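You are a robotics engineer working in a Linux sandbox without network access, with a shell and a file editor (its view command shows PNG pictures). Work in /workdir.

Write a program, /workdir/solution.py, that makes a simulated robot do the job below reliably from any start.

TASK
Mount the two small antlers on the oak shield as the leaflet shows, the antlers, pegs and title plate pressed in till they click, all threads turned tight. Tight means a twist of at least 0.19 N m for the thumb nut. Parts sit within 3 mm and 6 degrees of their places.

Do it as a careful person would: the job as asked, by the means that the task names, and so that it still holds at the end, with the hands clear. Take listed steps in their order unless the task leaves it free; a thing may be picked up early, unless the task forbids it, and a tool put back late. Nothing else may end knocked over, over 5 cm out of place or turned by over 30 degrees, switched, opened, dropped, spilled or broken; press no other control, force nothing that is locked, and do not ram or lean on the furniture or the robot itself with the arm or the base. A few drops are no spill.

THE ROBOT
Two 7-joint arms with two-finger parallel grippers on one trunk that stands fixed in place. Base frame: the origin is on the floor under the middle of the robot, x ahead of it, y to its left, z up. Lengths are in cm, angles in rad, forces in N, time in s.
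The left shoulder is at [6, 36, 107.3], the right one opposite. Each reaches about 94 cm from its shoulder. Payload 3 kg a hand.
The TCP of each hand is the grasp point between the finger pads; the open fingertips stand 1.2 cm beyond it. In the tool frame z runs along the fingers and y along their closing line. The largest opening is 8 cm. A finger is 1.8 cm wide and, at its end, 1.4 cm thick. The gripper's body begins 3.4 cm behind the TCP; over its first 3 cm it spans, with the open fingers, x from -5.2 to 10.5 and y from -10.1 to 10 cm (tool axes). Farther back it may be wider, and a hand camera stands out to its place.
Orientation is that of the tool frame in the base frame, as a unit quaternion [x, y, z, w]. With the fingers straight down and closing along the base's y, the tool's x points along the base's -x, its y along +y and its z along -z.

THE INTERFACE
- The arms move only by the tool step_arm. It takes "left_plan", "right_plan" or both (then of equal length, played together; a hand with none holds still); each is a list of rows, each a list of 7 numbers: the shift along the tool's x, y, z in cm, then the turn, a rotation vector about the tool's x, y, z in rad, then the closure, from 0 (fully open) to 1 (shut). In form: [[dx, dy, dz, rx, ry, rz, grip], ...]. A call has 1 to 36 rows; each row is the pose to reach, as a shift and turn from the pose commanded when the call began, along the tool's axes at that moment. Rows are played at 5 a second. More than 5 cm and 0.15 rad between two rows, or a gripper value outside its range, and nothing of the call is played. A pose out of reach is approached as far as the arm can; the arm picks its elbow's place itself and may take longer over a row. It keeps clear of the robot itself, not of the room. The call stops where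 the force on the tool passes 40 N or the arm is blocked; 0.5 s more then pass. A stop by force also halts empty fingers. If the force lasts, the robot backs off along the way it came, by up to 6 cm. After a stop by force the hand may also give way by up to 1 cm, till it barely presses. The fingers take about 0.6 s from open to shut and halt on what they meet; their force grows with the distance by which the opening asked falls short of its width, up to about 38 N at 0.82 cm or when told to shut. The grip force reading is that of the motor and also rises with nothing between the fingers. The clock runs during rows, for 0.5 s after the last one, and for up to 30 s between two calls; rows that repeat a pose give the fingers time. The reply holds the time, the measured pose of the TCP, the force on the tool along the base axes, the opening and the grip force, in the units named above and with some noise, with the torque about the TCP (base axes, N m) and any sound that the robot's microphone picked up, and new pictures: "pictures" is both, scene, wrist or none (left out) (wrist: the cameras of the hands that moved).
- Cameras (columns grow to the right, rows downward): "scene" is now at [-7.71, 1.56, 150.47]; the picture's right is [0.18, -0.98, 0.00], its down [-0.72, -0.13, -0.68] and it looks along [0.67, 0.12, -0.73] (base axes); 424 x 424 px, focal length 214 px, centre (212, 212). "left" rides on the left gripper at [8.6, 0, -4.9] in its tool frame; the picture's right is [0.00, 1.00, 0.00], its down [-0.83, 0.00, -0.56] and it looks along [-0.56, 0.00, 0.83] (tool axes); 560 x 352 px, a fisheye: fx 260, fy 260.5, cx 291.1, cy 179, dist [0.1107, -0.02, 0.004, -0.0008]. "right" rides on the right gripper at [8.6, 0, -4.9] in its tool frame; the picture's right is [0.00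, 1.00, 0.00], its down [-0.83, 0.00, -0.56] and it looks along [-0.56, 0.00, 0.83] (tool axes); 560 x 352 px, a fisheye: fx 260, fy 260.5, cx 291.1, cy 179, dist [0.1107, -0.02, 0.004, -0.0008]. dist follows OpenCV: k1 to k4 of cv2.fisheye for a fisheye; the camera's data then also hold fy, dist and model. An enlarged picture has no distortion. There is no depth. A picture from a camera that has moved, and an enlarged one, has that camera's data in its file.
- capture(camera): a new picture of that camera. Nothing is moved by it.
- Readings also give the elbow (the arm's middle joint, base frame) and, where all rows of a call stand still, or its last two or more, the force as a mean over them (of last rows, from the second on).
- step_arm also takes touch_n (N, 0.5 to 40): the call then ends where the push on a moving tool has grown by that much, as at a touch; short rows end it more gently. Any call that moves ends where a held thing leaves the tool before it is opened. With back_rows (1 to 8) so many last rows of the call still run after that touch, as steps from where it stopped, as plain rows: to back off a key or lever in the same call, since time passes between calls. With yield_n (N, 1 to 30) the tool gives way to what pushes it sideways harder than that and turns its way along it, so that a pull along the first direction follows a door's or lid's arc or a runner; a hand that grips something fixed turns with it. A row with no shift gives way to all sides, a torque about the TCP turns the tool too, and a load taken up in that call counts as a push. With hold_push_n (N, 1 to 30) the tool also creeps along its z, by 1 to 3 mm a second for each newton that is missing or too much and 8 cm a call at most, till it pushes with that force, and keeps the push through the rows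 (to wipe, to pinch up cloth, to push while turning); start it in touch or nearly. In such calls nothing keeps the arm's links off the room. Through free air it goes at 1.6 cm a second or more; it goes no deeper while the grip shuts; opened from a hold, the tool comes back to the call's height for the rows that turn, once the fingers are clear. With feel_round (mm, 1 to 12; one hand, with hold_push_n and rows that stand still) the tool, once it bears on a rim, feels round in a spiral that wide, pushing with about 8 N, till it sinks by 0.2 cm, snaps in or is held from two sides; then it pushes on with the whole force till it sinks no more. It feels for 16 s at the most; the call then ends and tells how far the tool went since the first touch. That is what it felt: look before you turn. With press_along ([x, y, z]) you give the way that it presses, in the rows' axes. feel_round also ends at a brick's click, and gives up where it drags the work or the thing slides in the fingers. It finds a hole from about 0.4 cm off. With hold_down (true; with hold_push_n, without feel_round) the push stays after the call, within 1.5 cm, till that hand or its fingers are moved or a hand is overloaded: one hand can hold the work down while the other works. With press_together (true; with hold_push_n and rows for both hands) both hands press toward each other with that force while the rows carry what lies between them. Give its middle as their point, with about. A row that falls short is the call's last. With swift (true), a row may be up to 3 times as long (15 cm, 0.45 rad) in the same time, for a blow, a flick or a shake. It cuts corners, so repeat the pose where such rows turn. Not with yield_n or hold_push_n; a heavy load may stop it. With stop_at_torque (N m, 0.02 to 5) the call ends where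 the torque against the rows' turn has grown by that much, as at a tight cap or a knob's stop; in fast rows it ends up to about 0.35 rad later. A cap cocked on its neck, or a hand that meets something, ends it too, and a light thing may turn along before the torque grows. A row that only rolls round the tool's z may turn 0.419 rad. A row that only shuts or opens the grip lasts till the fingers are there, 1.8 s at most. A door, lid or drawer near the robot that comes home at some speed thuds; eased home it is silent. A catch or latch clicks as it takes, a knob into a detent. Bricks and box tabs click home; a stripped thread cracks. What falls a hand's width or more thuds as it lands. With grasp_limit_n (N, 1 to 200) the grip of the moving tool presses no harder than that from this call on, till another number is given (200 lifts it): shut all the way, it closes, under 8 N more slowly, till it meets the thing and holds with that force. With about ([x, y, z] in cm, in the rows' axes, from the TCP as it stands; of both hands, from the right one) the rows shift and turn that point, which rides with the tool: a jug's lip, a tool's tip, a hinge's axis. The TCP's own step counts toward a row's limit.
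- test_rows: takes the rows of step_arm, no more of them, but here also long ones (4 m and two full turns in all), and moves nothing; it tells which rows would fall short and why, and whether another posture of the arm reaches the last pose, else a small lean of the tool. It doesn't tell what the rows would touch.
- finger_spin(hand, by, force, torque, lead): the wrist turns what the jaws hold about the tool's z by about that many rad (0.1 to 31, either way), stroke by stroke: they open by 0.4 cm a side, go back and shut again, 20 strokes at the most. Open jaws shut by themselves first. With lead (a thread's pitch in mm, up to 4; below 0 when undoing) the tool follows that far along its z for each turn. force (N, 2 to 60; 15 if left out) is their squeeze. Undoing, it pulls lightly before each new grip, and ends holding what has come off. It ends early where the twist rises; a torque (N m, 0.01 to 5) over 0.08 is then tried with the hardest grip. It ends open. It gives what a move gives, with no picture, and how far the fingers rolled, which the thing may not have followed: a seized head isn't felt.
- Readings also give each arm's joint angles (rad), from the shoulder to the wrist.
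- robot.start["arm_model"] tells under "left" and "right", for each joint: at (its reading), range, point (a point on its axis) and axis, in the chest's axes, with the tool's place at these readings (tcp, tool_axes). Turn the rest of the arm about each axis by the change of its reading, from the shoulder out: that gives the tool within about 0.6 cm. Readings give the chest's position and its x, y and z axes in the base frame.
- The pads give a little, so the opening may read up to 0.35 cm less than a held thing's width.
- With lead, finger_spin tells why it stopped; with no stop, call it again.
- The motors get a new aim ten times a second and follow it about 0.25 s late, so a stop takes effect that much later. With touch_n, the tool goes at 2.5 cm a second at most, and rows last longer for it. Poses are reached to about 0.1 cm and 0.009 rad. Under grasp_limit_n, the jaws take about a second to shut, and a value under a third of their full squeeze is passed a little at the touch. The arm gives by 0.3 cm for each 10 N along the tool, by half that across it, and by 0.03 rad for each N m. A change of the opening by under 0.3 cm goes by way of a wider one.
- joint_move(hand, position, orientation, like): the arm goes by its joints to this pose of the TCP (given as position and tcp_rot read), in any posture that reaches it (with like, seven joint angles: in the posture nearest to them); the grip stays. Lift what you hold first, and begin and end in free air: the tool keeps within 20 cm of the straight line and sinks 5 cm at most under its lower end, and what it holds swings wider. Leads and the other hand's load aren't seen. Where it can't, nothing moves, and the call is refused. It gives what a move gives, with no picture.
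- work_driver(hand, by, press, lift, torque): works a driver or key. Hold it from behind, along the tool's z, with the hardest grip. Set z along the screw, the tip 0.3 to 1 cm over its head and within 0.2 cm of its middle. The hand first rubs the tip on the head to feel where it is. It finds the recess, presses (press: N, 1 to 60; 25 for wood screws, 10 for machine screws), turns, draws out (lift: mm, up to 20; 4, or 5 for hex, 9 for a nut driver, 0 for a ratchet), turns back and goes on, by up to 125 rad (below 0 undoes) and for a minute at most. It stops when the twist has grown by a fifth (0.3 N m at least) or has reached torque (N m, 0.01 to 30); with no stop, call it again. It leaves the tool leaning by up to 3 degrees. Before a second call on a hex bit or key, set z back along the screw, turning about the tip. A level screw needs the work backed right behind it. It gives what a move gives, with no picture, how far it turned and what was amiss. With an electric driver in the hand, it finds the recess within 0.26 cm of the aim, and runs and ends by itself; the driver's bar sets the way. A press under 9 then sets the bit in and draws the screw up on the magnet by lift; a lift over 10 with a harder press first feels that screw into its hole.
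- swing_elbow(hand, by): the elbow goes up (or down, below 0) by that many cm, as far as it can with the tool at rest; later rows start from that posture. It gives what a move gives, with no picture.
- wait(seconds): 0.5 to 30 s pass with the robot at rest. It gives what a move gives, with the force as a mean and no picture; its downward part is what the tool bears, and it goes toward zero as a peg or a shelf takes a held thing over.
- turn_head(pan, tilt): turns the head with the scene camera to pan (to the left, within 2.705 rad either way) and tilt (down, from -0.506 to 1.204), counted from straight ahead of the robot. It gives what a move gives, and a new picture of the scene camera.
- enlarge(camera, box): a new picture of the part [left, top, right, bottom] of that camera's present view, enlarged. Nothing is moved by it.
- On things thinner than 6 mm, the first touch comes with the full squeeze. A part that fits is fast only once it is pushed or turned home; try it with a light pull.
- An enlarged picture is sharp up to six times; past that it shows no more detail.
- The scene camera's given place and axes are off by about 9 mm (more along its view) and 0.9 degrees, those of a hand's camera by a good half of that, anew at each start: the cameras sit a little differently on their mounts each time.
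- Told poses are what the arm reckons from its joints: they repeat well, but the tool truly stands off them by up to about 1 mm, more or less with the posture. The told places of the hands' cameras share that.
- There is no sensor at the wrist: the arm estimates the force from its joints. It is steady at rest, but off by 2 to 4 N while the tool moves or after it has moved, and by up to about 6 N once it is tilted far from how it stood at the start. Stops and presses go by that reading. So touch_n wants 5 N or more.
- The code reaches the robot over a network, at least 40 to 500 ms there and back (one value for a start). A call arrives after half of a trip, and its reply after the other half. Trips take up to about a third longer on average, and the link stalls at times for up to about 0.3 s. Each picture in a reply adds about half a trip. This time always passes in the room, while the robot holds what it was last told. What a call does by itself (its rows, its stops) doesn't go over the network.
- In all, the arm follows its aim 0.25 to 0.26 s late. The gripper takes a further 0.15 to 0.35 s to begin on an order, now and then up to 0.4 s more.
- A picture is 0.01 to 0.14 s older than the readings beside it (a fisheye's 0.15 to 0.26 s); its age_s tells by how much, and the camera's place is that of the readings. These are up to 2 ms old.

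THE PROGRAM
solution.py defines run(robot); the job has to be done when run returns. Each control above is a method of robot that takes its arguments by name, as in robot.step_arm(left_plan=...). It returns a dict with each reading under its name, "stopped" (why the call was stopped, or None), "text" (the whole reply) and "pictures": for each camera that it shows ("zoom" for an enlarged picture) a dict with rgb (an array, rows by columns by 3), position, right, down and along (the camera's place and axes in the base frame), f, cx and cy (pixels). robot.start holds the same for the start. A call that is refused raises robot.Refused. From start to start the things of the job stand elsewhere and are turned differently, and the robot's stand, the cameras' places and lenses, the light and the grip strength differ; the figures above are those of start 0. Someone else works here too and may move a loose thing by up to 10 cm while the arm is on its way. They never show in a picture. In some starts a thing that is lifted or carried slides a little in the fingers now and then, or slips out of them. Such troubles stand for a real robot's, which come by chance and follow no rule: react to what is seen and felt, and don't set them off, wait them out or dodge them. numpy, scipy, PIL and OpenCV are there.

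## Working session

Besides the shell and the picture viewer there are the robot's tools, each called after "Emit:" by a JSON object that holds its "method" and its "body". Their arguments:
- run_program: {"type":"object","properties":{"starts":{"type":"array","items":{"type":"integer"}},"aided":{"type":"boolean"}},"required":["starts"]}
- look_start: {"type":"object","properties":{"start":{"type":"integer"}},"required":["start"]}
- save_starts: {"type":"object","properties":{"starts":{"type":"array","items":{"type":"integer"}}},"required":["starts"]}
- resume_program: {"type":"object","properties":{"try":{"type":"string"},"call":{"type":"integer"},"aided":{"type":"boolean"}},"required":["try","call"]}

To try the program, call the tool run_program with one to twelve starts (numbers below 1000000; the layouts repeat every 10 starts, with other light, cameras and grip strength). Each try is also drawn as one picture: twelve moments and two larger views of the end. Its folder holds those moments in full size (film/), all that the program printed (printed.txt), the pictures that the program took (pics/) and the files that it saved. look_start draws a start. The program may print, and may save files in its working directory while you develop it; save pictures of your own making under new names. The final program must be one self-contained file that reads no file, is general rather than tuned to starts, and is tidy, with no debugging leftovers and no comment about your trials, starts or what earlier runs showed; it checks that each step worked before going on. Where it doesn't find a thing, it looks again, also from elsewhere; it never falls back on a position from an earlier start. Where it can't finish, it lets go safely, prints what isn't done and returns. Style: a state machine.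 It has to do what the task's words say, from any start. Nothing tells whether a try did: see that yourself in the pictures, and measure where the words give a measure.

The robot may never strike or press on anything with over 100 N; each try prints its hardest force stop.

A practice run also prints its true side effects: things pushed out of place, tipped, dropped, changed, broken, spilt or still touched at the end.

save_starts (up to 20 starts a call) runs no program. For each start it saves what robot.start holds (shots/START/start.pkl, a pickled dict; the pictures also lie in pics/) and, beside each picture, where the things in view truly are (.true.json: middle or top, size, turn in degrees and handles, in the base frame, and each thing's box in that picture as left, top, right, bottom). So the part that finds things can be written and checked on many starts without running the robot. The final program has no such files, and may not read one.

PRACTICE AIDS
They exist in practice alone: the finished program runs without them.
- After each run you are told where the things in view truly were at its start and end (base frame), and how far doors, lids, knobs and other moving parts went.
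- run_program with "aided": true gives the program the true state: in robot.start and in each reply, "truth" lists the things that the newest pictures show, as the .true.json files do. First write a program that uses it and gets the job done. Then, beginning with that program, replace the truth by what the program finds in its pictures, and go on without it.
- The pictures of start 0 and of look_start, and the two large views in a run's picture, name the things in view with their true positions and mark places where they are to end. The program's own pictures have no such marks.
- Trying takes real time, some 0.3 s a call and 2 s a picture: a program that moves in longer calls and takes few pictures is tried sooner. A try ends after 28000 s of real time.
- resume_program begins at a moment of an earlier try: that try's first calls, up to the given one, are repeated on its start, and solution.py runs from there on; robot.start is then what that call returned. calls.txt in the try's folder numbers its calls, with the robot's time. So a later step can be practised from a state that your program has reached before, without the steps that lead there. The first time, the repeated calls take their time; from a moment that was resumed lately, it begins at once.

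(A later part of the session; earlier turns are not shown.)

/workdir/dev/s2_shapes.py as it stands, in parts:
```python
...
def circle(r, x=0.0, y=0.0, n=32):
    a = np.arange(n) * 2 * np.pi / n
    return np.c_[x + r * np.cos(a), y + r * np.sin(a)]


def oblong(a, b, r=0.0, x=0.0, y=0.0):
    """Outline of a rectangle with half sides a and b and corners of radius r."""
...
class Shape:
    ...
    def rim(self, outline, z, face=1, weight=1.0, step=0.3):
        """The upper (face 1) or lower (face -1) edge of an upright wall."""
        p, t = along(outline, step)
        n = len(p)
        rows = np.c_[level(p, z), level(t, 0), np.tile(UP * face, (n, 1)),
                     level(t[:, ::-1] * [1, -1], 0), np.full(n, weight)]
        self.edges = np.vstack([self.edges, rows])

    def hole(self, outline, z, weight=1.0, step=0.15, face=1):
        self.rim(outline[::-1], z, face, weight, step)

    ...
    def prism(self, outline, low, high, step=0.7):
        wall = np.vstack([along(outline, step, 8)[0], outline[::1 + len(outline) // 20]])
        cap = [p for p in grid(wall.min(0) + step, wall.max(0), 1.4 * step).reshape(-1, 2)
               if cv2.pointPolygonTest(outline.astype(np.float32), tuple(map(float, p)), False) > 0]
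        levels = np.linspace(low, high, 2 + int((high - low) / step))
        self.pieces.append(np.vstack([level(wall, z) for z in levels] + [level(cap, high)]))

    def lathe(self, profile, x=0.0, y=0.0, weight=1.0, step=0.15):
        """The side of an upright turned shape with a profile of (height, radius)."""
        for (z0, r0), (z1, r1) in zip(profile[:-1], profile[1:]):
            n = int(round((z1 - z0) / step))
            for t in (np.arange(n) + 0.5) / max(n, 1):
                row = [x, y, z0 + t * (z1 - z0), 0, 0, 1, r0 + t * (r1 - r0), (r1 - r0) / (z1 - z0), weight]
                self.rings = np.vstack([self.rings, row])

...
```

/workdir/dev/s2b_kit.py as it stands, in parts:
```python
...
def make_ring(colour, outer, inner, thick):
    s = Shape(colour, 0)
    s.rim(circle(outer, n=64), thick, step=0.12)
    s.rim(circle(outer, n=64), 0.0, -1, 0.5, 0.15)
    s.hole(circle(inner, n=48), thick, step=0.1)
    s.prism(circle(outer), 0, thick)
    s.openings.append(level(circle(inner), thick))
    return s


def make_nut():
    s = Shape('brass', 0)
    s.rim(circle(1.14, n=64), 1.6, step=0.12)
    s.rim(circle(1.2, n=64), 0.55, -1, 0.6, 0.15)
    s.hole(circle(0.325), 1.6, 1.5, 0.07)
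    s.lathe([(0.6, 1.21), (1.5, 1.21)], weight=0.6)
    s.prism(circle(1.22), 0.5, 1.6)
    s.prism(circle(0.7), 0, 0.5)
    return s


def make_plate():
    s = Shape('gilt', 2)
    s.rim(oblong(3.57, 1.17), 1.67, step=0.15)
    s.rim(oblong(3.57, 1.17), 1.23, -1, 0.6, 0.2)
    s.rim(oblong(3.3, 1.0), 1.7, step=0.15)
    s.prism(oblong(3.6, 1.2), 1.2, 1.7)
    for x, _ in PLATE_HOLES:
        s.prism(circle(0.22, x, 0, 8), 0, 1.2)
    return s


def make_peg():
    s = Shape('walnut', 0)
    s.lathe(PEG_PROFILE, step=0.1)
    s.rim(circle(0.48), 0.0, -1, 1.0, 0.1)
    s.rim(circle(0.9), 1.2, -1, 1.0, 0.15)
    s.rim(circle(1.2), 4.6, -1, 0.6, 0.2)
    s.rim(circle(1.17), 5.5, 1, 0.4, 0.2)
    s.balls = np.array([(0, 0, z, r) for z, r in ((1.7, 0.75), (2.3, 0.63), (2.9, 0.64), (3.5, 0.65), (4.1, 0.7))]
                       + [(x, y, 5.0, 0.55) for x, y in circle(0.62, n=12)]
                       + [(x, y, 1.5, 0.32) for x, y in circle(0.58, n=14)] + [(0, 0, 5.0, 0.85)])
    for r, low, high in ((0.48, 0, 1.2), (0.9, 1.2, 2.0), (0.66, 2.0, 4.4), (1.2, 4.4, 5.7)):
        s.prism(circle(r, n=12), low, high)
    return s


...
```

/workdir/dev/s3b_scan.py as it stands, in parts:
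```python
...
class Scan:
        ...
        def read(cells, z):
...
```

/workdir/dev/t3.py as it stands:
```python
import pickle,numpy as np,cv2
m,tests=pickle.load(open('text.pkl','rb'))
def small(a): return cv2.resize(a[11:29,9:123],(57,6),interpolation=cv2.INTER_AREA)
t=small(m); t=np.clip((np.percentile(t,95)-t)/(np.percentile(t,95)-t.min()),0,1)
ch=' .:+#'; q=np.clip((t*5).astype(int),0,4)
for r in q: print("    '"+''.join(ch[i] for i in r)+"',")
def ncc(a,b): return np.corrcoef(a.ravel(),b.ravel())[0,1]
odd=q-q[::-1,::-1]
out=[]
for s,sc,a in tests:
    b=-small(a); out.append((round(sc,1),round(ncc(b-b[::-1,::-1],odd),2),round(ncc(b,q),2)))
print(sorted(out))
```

View /workdir/pics/maps.png

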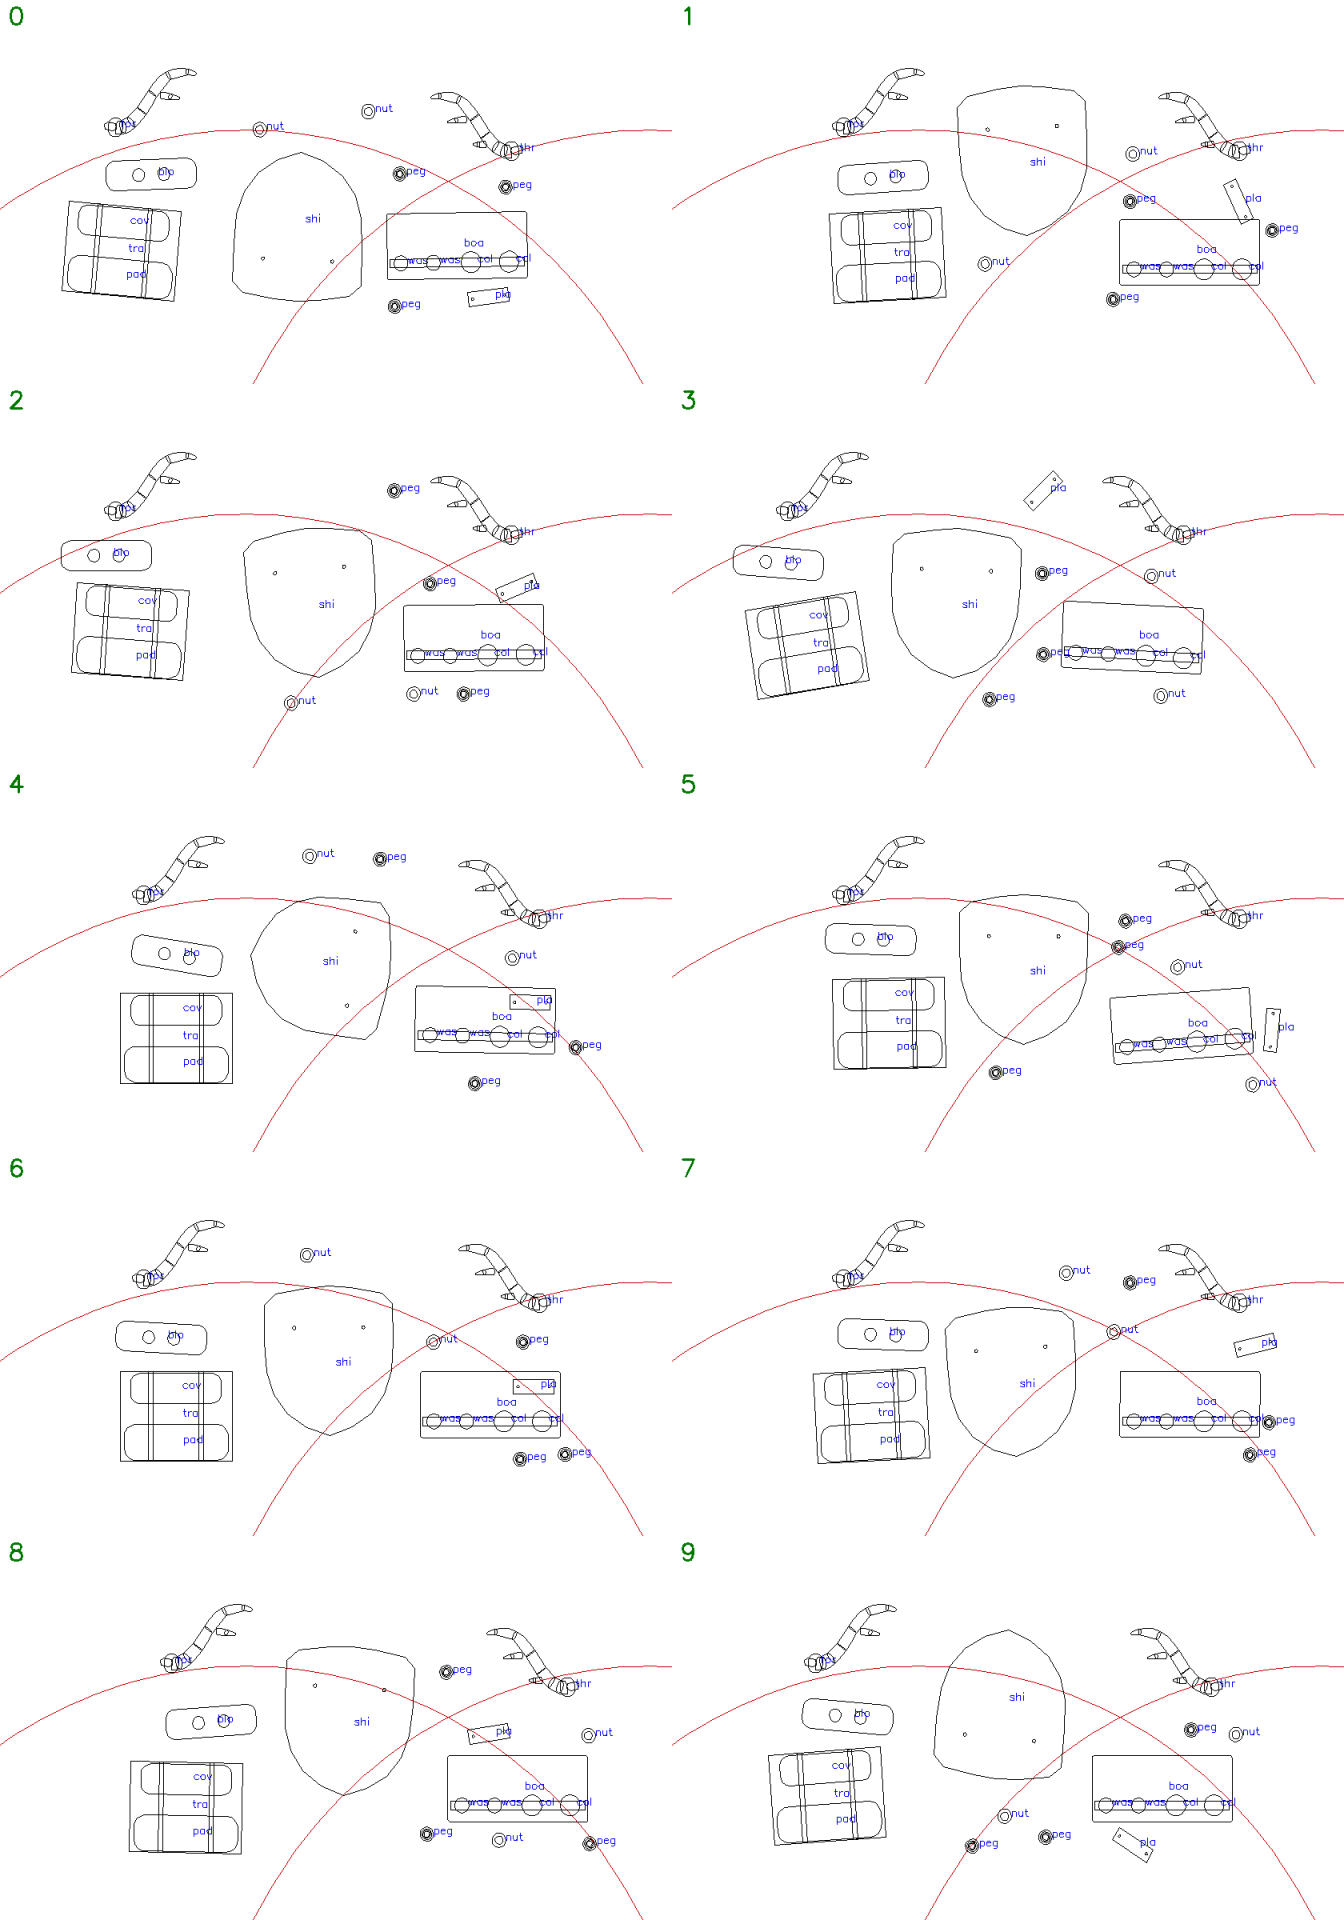

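```bash
cd /workdir/dev && python3 - <<'E'
import re
s=open('s2b_kit.py').read()
s=s.replace("""    s.rim(circle(outer, n=64), 0.0, -1, 0.5, 0.15)
    s.hole(circle(inner, n=48), thick, step=0.1)""","""    s.rim(circle(outer, n=64), 0.0, -1, 0.25, 0.15)
    s.hole(circle(inner, n=48), thick, step=0.1)""")
s=s.replace("""    s.rim(circle(1.14, n=64), 1.6, step=0.12)
    s.rim(circle(1.2, n=64), 0.55, -1, 0.6, 0.15)
    s.hole(circle(0.325), 1.6, 1.5, 0.07)
    s.lathe([(0.6, 1.21), (1.5, 1.21)], weight=0.6)
    s.prism(circle(1.22), 0.5, 1.6)
    s.prism(circle(0.7), 0, 0.5)
""","""    s.rim(circle(1.17, n=64), 1.6, step=0.12)
    s.rim(circle(1.2, n=64), 0.62, -1, 0.6, 0.15)
    s.hole(circle(0.3), 1.6, 1.5, 0.07)
    s.lathe([(0.65, 1.21), (1.5, 1.21)], weight=0.6)
    s.prism(circle(1.22), 0.6, 1.6)
    s.prism(circle(0.7), 0, 0.6)
""")
s=s.replace("""    s.rim(oblong(3.57, 1.17), 1.67, step=0.15)
    s.rim(oblong(3.57, 1.17), 1.23, -1, 0.6, 0.2)
    s.rim(oblong(3.3, 1.0), 1.7, step=0.15)
""","""    s.rim(oblong(3.59, 1.19), 1.7, step=0.12)
""")
s=s.replace("""    s.rim(circle(1.17), 5.5, 1, 0.4, 0.2)
""","""    s.rim(circle(1.17), 5.5, 1, 0.2, 0.2)
""")
open('s2b_kit.py','w').write(s)
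E
python3 t3.py | head -7; sed -n 1,60p t2.py; cat e7.py | head -70
```

```text
    '  .......  ...    ..   ....                              ',
    ' .++:::+#+:#++++:++::::+#+:. .+++#::++..:.:+:...:++::.   ',
    ' .##:..+#::##+#+:+#+:..:#:.   +#+#+:#+....+#:   .###+.   ',
    ' .##:..+#::####+.::++:.:#:    +#:+#:##:...+#:   .####+.  ',
    ' .++...:+::++:++:::::..:+:.  .:+:++.:++::..::::.:++::+:  ',
    '                  ..                                     ',
[(np.float64(3.7), np.float64(0.51), np.float64(0.56)), (np.float64(4.0), np.float64(0.15), np.float64(0.61)), (np.float64(4.0), np.float64(0.27), np.float64(0.45)), (np.float64(4.0), np.float64(0.29), np.float64(0.61)), (np.float64(4.1), np.float64(0.44), np.float64(0.68)), (np.float64(4.3), np.float64(0.44), np.float64(0.61)), (np.float64(4.4), np.float64(0.24), np.float64(0.61)), (np.float64(4.4), np.float64(0.48), np.float64(0.68)), (np.float64(4.5), np.float64(-0.15), np.float64(0.31)), (np.float64(4.6), np.float64(0.33), np.float64(0.49)), (np.float64(4.7), np.float64(0.44), np.float64(0.73)), (np.float64(4.8), np.float64(0.43), np.float64(0.6)), (np.float64(4.9), np.float64(0.17), np.float64(0.53)), (np.float64(5.0), np.float64(0.33), np.float64(0.7)), (np.float64(5.2), np.float64(0.26), np.float64(0.59)), (np.float64(5.3), np.float64(0.59), np.float64(0.75)), (np.float64(5.4), np.float64(0.26), np.float64(0.66)), (np.float64(5.4), np.float64(0.45), np.float64(0.58)), (np.float64(5.5), np.float64(0.08), np.float64(0.5)), (np.float64(5.6), np.float64(0.33), np.float64(0.71)), (np.float64(5.6), np.float64(0.58), np.float64(0.69)), (np.float64(5.7), np.float64(0.37), np.float64(0.75)), (np.float64(5.9), np.float64(0.64), np.float64(0.78)), (np.float64(5.9), np.float64(0.67), np.float64(0.8)), (np.float64(6.0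), np.float64(-0.1), np.float64(0.45)), (np.float64(6.0), np.float64(0.49), np.float64(0.73)), (np.float64(6.1), np.float64(0.22), np.float64(0.6)), (np.float64(6.1), np.float64(0.59), np.float64(0.81)), (np.float64(6.2), np.float64(0.4), np.float64(0.74)), (np.float64(6.3), np.float64(0.41), np.float64(0.61)), (np.float64(6.3), np.float64(0.54), np.float64(0.79)), (np.float64(6.3), np.float64(0.67), np.float64(0.83)), (np.float64(6.4), np.float64(0.7), np.float64(0.84)), (np.float64(6.6), np.float64(0.61), np.float64(0.76)), (np.float64(6.6), np.float64(0.63), np.float64(0.78)), (np.float64(6.7), np.float64(0.7), np.float64(0.84)), (np.float64(6.7), np.float64(0.73), np.float64(0.86)), (np.float64(6.9), np.float64(0.53), np.float64(0.73)), (np.float64(7.1), np.float64(0.65), np.float64(0.82)), (np.float64(7.1), np.float64(0.68), np.float64(0.85)), (np.float64(7.3), np.float64(0.67), np.float64(0.83)), (np.float64(7.4), np.float64(0.44), np.float64(0.8)), (np.float64(7.4), np.float64(0.53), np.float64(0.66)), (np.float64(7.4), np.float64(0.62), np.float64(0.83)), (np.float64(7.5), np.float64(0.65), np.float64(0.82)), (np.float64(7.6), np.float64(0.65), np.float64(0.82)), (np.float64(7.6), np.float64(0.65), np.float64(0.83)), (np.float64(7.6), np.float64(0.67), np.float64(0.85)), (np.float64(7.8), np.float64(0.5), np.float64(0.73)), (np.float64(7.8), np.float64(0.59), np.float64(0.84)), (np.float64(9.6), np.float64(0.85), np.float64(0.93)), (np.float64(9.7), np.float64(0.04), np.float64(0.48)), (np.float64(9.8), np.float64(0.35), np.float64(0.62)), (np.float64(9.9), np.float64(0.46), np.float64(0.74)), (np.float64(10.2), np.float64(0.65), np.float64(0.75)), (np.float64(10.5), np.float64(0.13), np.float64(0.6)), (np.float64(10.5), np.float64(0.53), np.float64(0.67)), (np.float64(10.9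), np.float64(0.75), np.float64(0.88)), (np.float64(11.1), np.float64(0.52), np.float64(0.64)), (np.float64(11.1), np.float64(0.74), np.float64(0.9)), (np.float64(11.1), np.float64(0.77), np.float64(0.91)), (np.float64(11.3), np.float64(0.87), np.float64(0.93)), (np.float64(12.0), np.float64(0.63), np.float64(0.85)), (np.float64(12.2), np.float64(0.9), np.float64(0.95)), (np.float64(12.6), np.float64(0.76), np.float64(0.9)), (np.float64(13.3), np.float64(0.78), np.float64(0.89)), (np.float64(13.6), np.float64(-0.08), np.float64(0.43)), (np.float64(13.7), np.float64(0.82), np.float64(0.84)), (np.float64(14.4), np.float64(0.82), np.float64(0.89)), (np.float64(14.5), np.float64(0.83), np.float64(0.85))]
from pr import *
D=data()
acc=[];tests=[]
def patch(v,T,step=.05):
    g=level(grid((-1+step/2,-3.3+step/2),(1,3.3),step)[::-1,:,::-1],1.7); uv=v.project(apply(T,g)).astype(np.float32)
    a=cv2.remap(v.feat[...,0],uv[:,:1],uv[:,1:],cv2.INTER_LINEAR).reshape(int(round(2/step)),-1); return a/np.percentile(a,75)
sh=Shape('gilt',2); sh.rim(oblong(3.59,1.19),1.7,step=.15); sh.prism(oblong(3.6,1.2),1.2,1.7)
for s,(V,cams,P) in D.items():
    T=[T for n,T in P if n=='plate'][0]; cov=[(SHAPES[n],Q) for n,Q in P if n=='peg']
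    for v in V:
        f=fit(sh,T,[v],[.3,.3,0,0,0,.03],[.3,.3,.02,.03,.01,.05],covers=cov)
        if f.seen>.99 and f.match>.85:
            a=patch(v,f.pose); sc=v.scale(T[:3,3]); tests.append((s,sc,a))
            if sc>11.5: acc.append(a)
m=np.mean(acc,0); print(len(acc),len(tests)); pickle.dump((m,tests),open('text.pkl','wb'))
cv2.imwrite('/workdir/pics/a.png',cv2.resize(np.clip(m*220,0,255).astype(np.uint8),None,fx=6,fy=6))
def body(R,L,Q):
    L.grip=1-3.8/8
    for tq in (0.25,0.32,0.4,0.5,0.65,0.85,1.2):
        r=L.read(R.finger_spin(hand='left',by=3,force=20,torque=tq,lead=1.0)); say('spin %.2f'%tq,L)
        L.look(); show(R,'nut','shield')
        if 'crack' in r['text']: break
    print(r['text'])
```

```bash
cd /workdir/dev; cat e11.py; cat e9.py | head -50; cat ../runs/014*/printed.txt | tail -30 | cut -c1-330
```

```text
def body(R,L,Q):
    print({k:(v if k!='joints' else [(j['at'],j['range']) for j in v]) for k,v in R.start['arm_model']['left'].items()} if isinstance(R.start['arm_model']['left'],dict) else R.start['arm_model']['left'])
    Q.go(hand_pose([42,-36,103],0)); out=[]
    for p in ([58,30,84],[78,10,84]):
        h=np.arctan2(p[1]-36,p[0]-6); L.go(hand_pose(np.array(p)+[0,0,8],h-np.pi/4),rest=1)
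        for roll in (-2.7,-2.36,-1.8,-0.8,0,0.79,1.6,2.2,2.7):
            line=''
            for lean in (0.35,0.6,0.85):
                for d in range(8):
                    a=h+d*np.pi/4; y=h-np.pi/4+roll; lv=lean*np.array([np.sin(a),-np.cos(a),0])
                    t=R.test_rows(left_plan=L.rows([hand_pose(np.array(p)+[0,0,8],h-np.pi/4+roll/2),hand_pose(np.array(p)+[0,0,8],y),hand_pose(p,y,lv)]))['text']
                    out.append((p,roll,lean,d,t))
                    line+='.' if 'every row' in t else 'S' if 'stretched' in t else t.split('joint ')[1][0] if 'joint ' in t else 'x'
                line+=' '
            print(p[0],'%5.2f'%roll,line)
    pickle.dump(out,open('reach.pkl','wb'))
def body(R,L,Q):
    S=flat(81.3,17.2,74,np.radians(-87))@flat(0,-0.77,0)
    st=apply(S,[6.2,6.3,5.6]); G=leaned(L,st,0.4,True); print(st,reach(L,G))
    Q.go(hand_pose([50,-35,100],-0.3))
    L.grip=1-3/8
    L.go(shifted(G,[-6,0,14]),rest=1); L.look(); L.go(shifted(G,[0,0,5]),rest=1); L.look(); L.settle(G); L.jaws(0); say('stud',L); L.look(); show(R,'shield')
    d=unit([6-st[0],36-st[1],0])
    for k in range(1,5):
        L.go(shifted(G,2.0*k*d),pace=0.5,rest=2); say('drag',L); L.look(); show(R,'shield','nut','peg')
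    L.jaws(3); L.go(shifted(L.pose,[0,0,10]),rest=1); L.look(); show(R,'shield')
    L.go(hand_pose([70,45,98],np.pi/2),rest=1); L.look()
    L.go(hand_pose([60,40,100],0))
    for p,q,lean in (((69.6,-27.2),(56,-8),0.0),((74.4,-1.8),(77,-15),0.4)):
        G=leaned(Q,np.array([*p,79.0]),lean,lean>0); Q.grip=1-4.4/8
        Q.go(shifted(G,[0,0,9]),rest=1); Q.look(); Q.go(shifted(G,[0,0,3])); Q.settle(G); Q.jaws(0,20); say('peg',Q)
        Q.go(shifted(G,[0,0,9]),rest=1); Q.look(); show(R,'peg')
        D=leaned(Q,np.array([*q,79.0]),lean,lean>0)
        Q.go(shifted(D,[0,0,9])); Q.go(shifted(D,[0,0,1])); Q.go(shifted(D,[0,0,-0.3]),pace=0.15,touch_n=5); say('put',Q); Q.look(); show(R,'peg')
        Q.jaws(4.4); Q.go(shifted(Q.pose,[0,0,9]),rest=1); Q.look(); show(R,'peg')
{'at': [0.01815, -0.21136, 0.08186, 2.38255, 0.02164, 0.96918, 0.08831], 'range': [[-2.86234, 2.86234], [-1.72788, 1.72788], [-2.86234, 2.86234], [0.10472, 3.03687], [-2.86234, 2.86234], [-0.57596, 3.12414], [-3.64774, 2.07694]], 'point': [[6.0, 36.0, 0.0], [6.0, 36.0, 0.0], [-0.63, 36.12, 30.9], [7.4, 35.3, 32.62], [43.58, 31.9
58 -2.70 ........ ........ ........ 
58 -2.36 ........ ........ ........ 
58 -1.80 ........ ........ ........ 
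58 -0.80 ........ ........ ........ 
58  0.00 ........ ........ ........ 
58  0.79 ........ ........ ........ 
58  1.60 ........ ........ ........ 
58  2.20 ........ ........ ........ 
58  2.70 ........ ........ ........ 
78 -2.70 ...SSS.. ...SSS.. ...SSS.. 
78 -2.36 ...SSS.. ...SSS.. ...SSS.. 
78 -1.80 ...SSS.. ...SSS.. ...SSS.. 
78 -0.80 ...SSS.. ...SSS.. ...SSS.. 
78  0.00 ...SSS.. ...SSS.. ...SSS.. 
78  0.79 ...SSS.. ...SSS.. ...SSS.. 
78  1.60 ...SSS.. ...SSS.. ...SSS.. 
78  2.20 ...SSS.. ...SSS.. ...SSS.. 
78  2.70 ...SSS.. ...SSS.. ...SSS.. 
```

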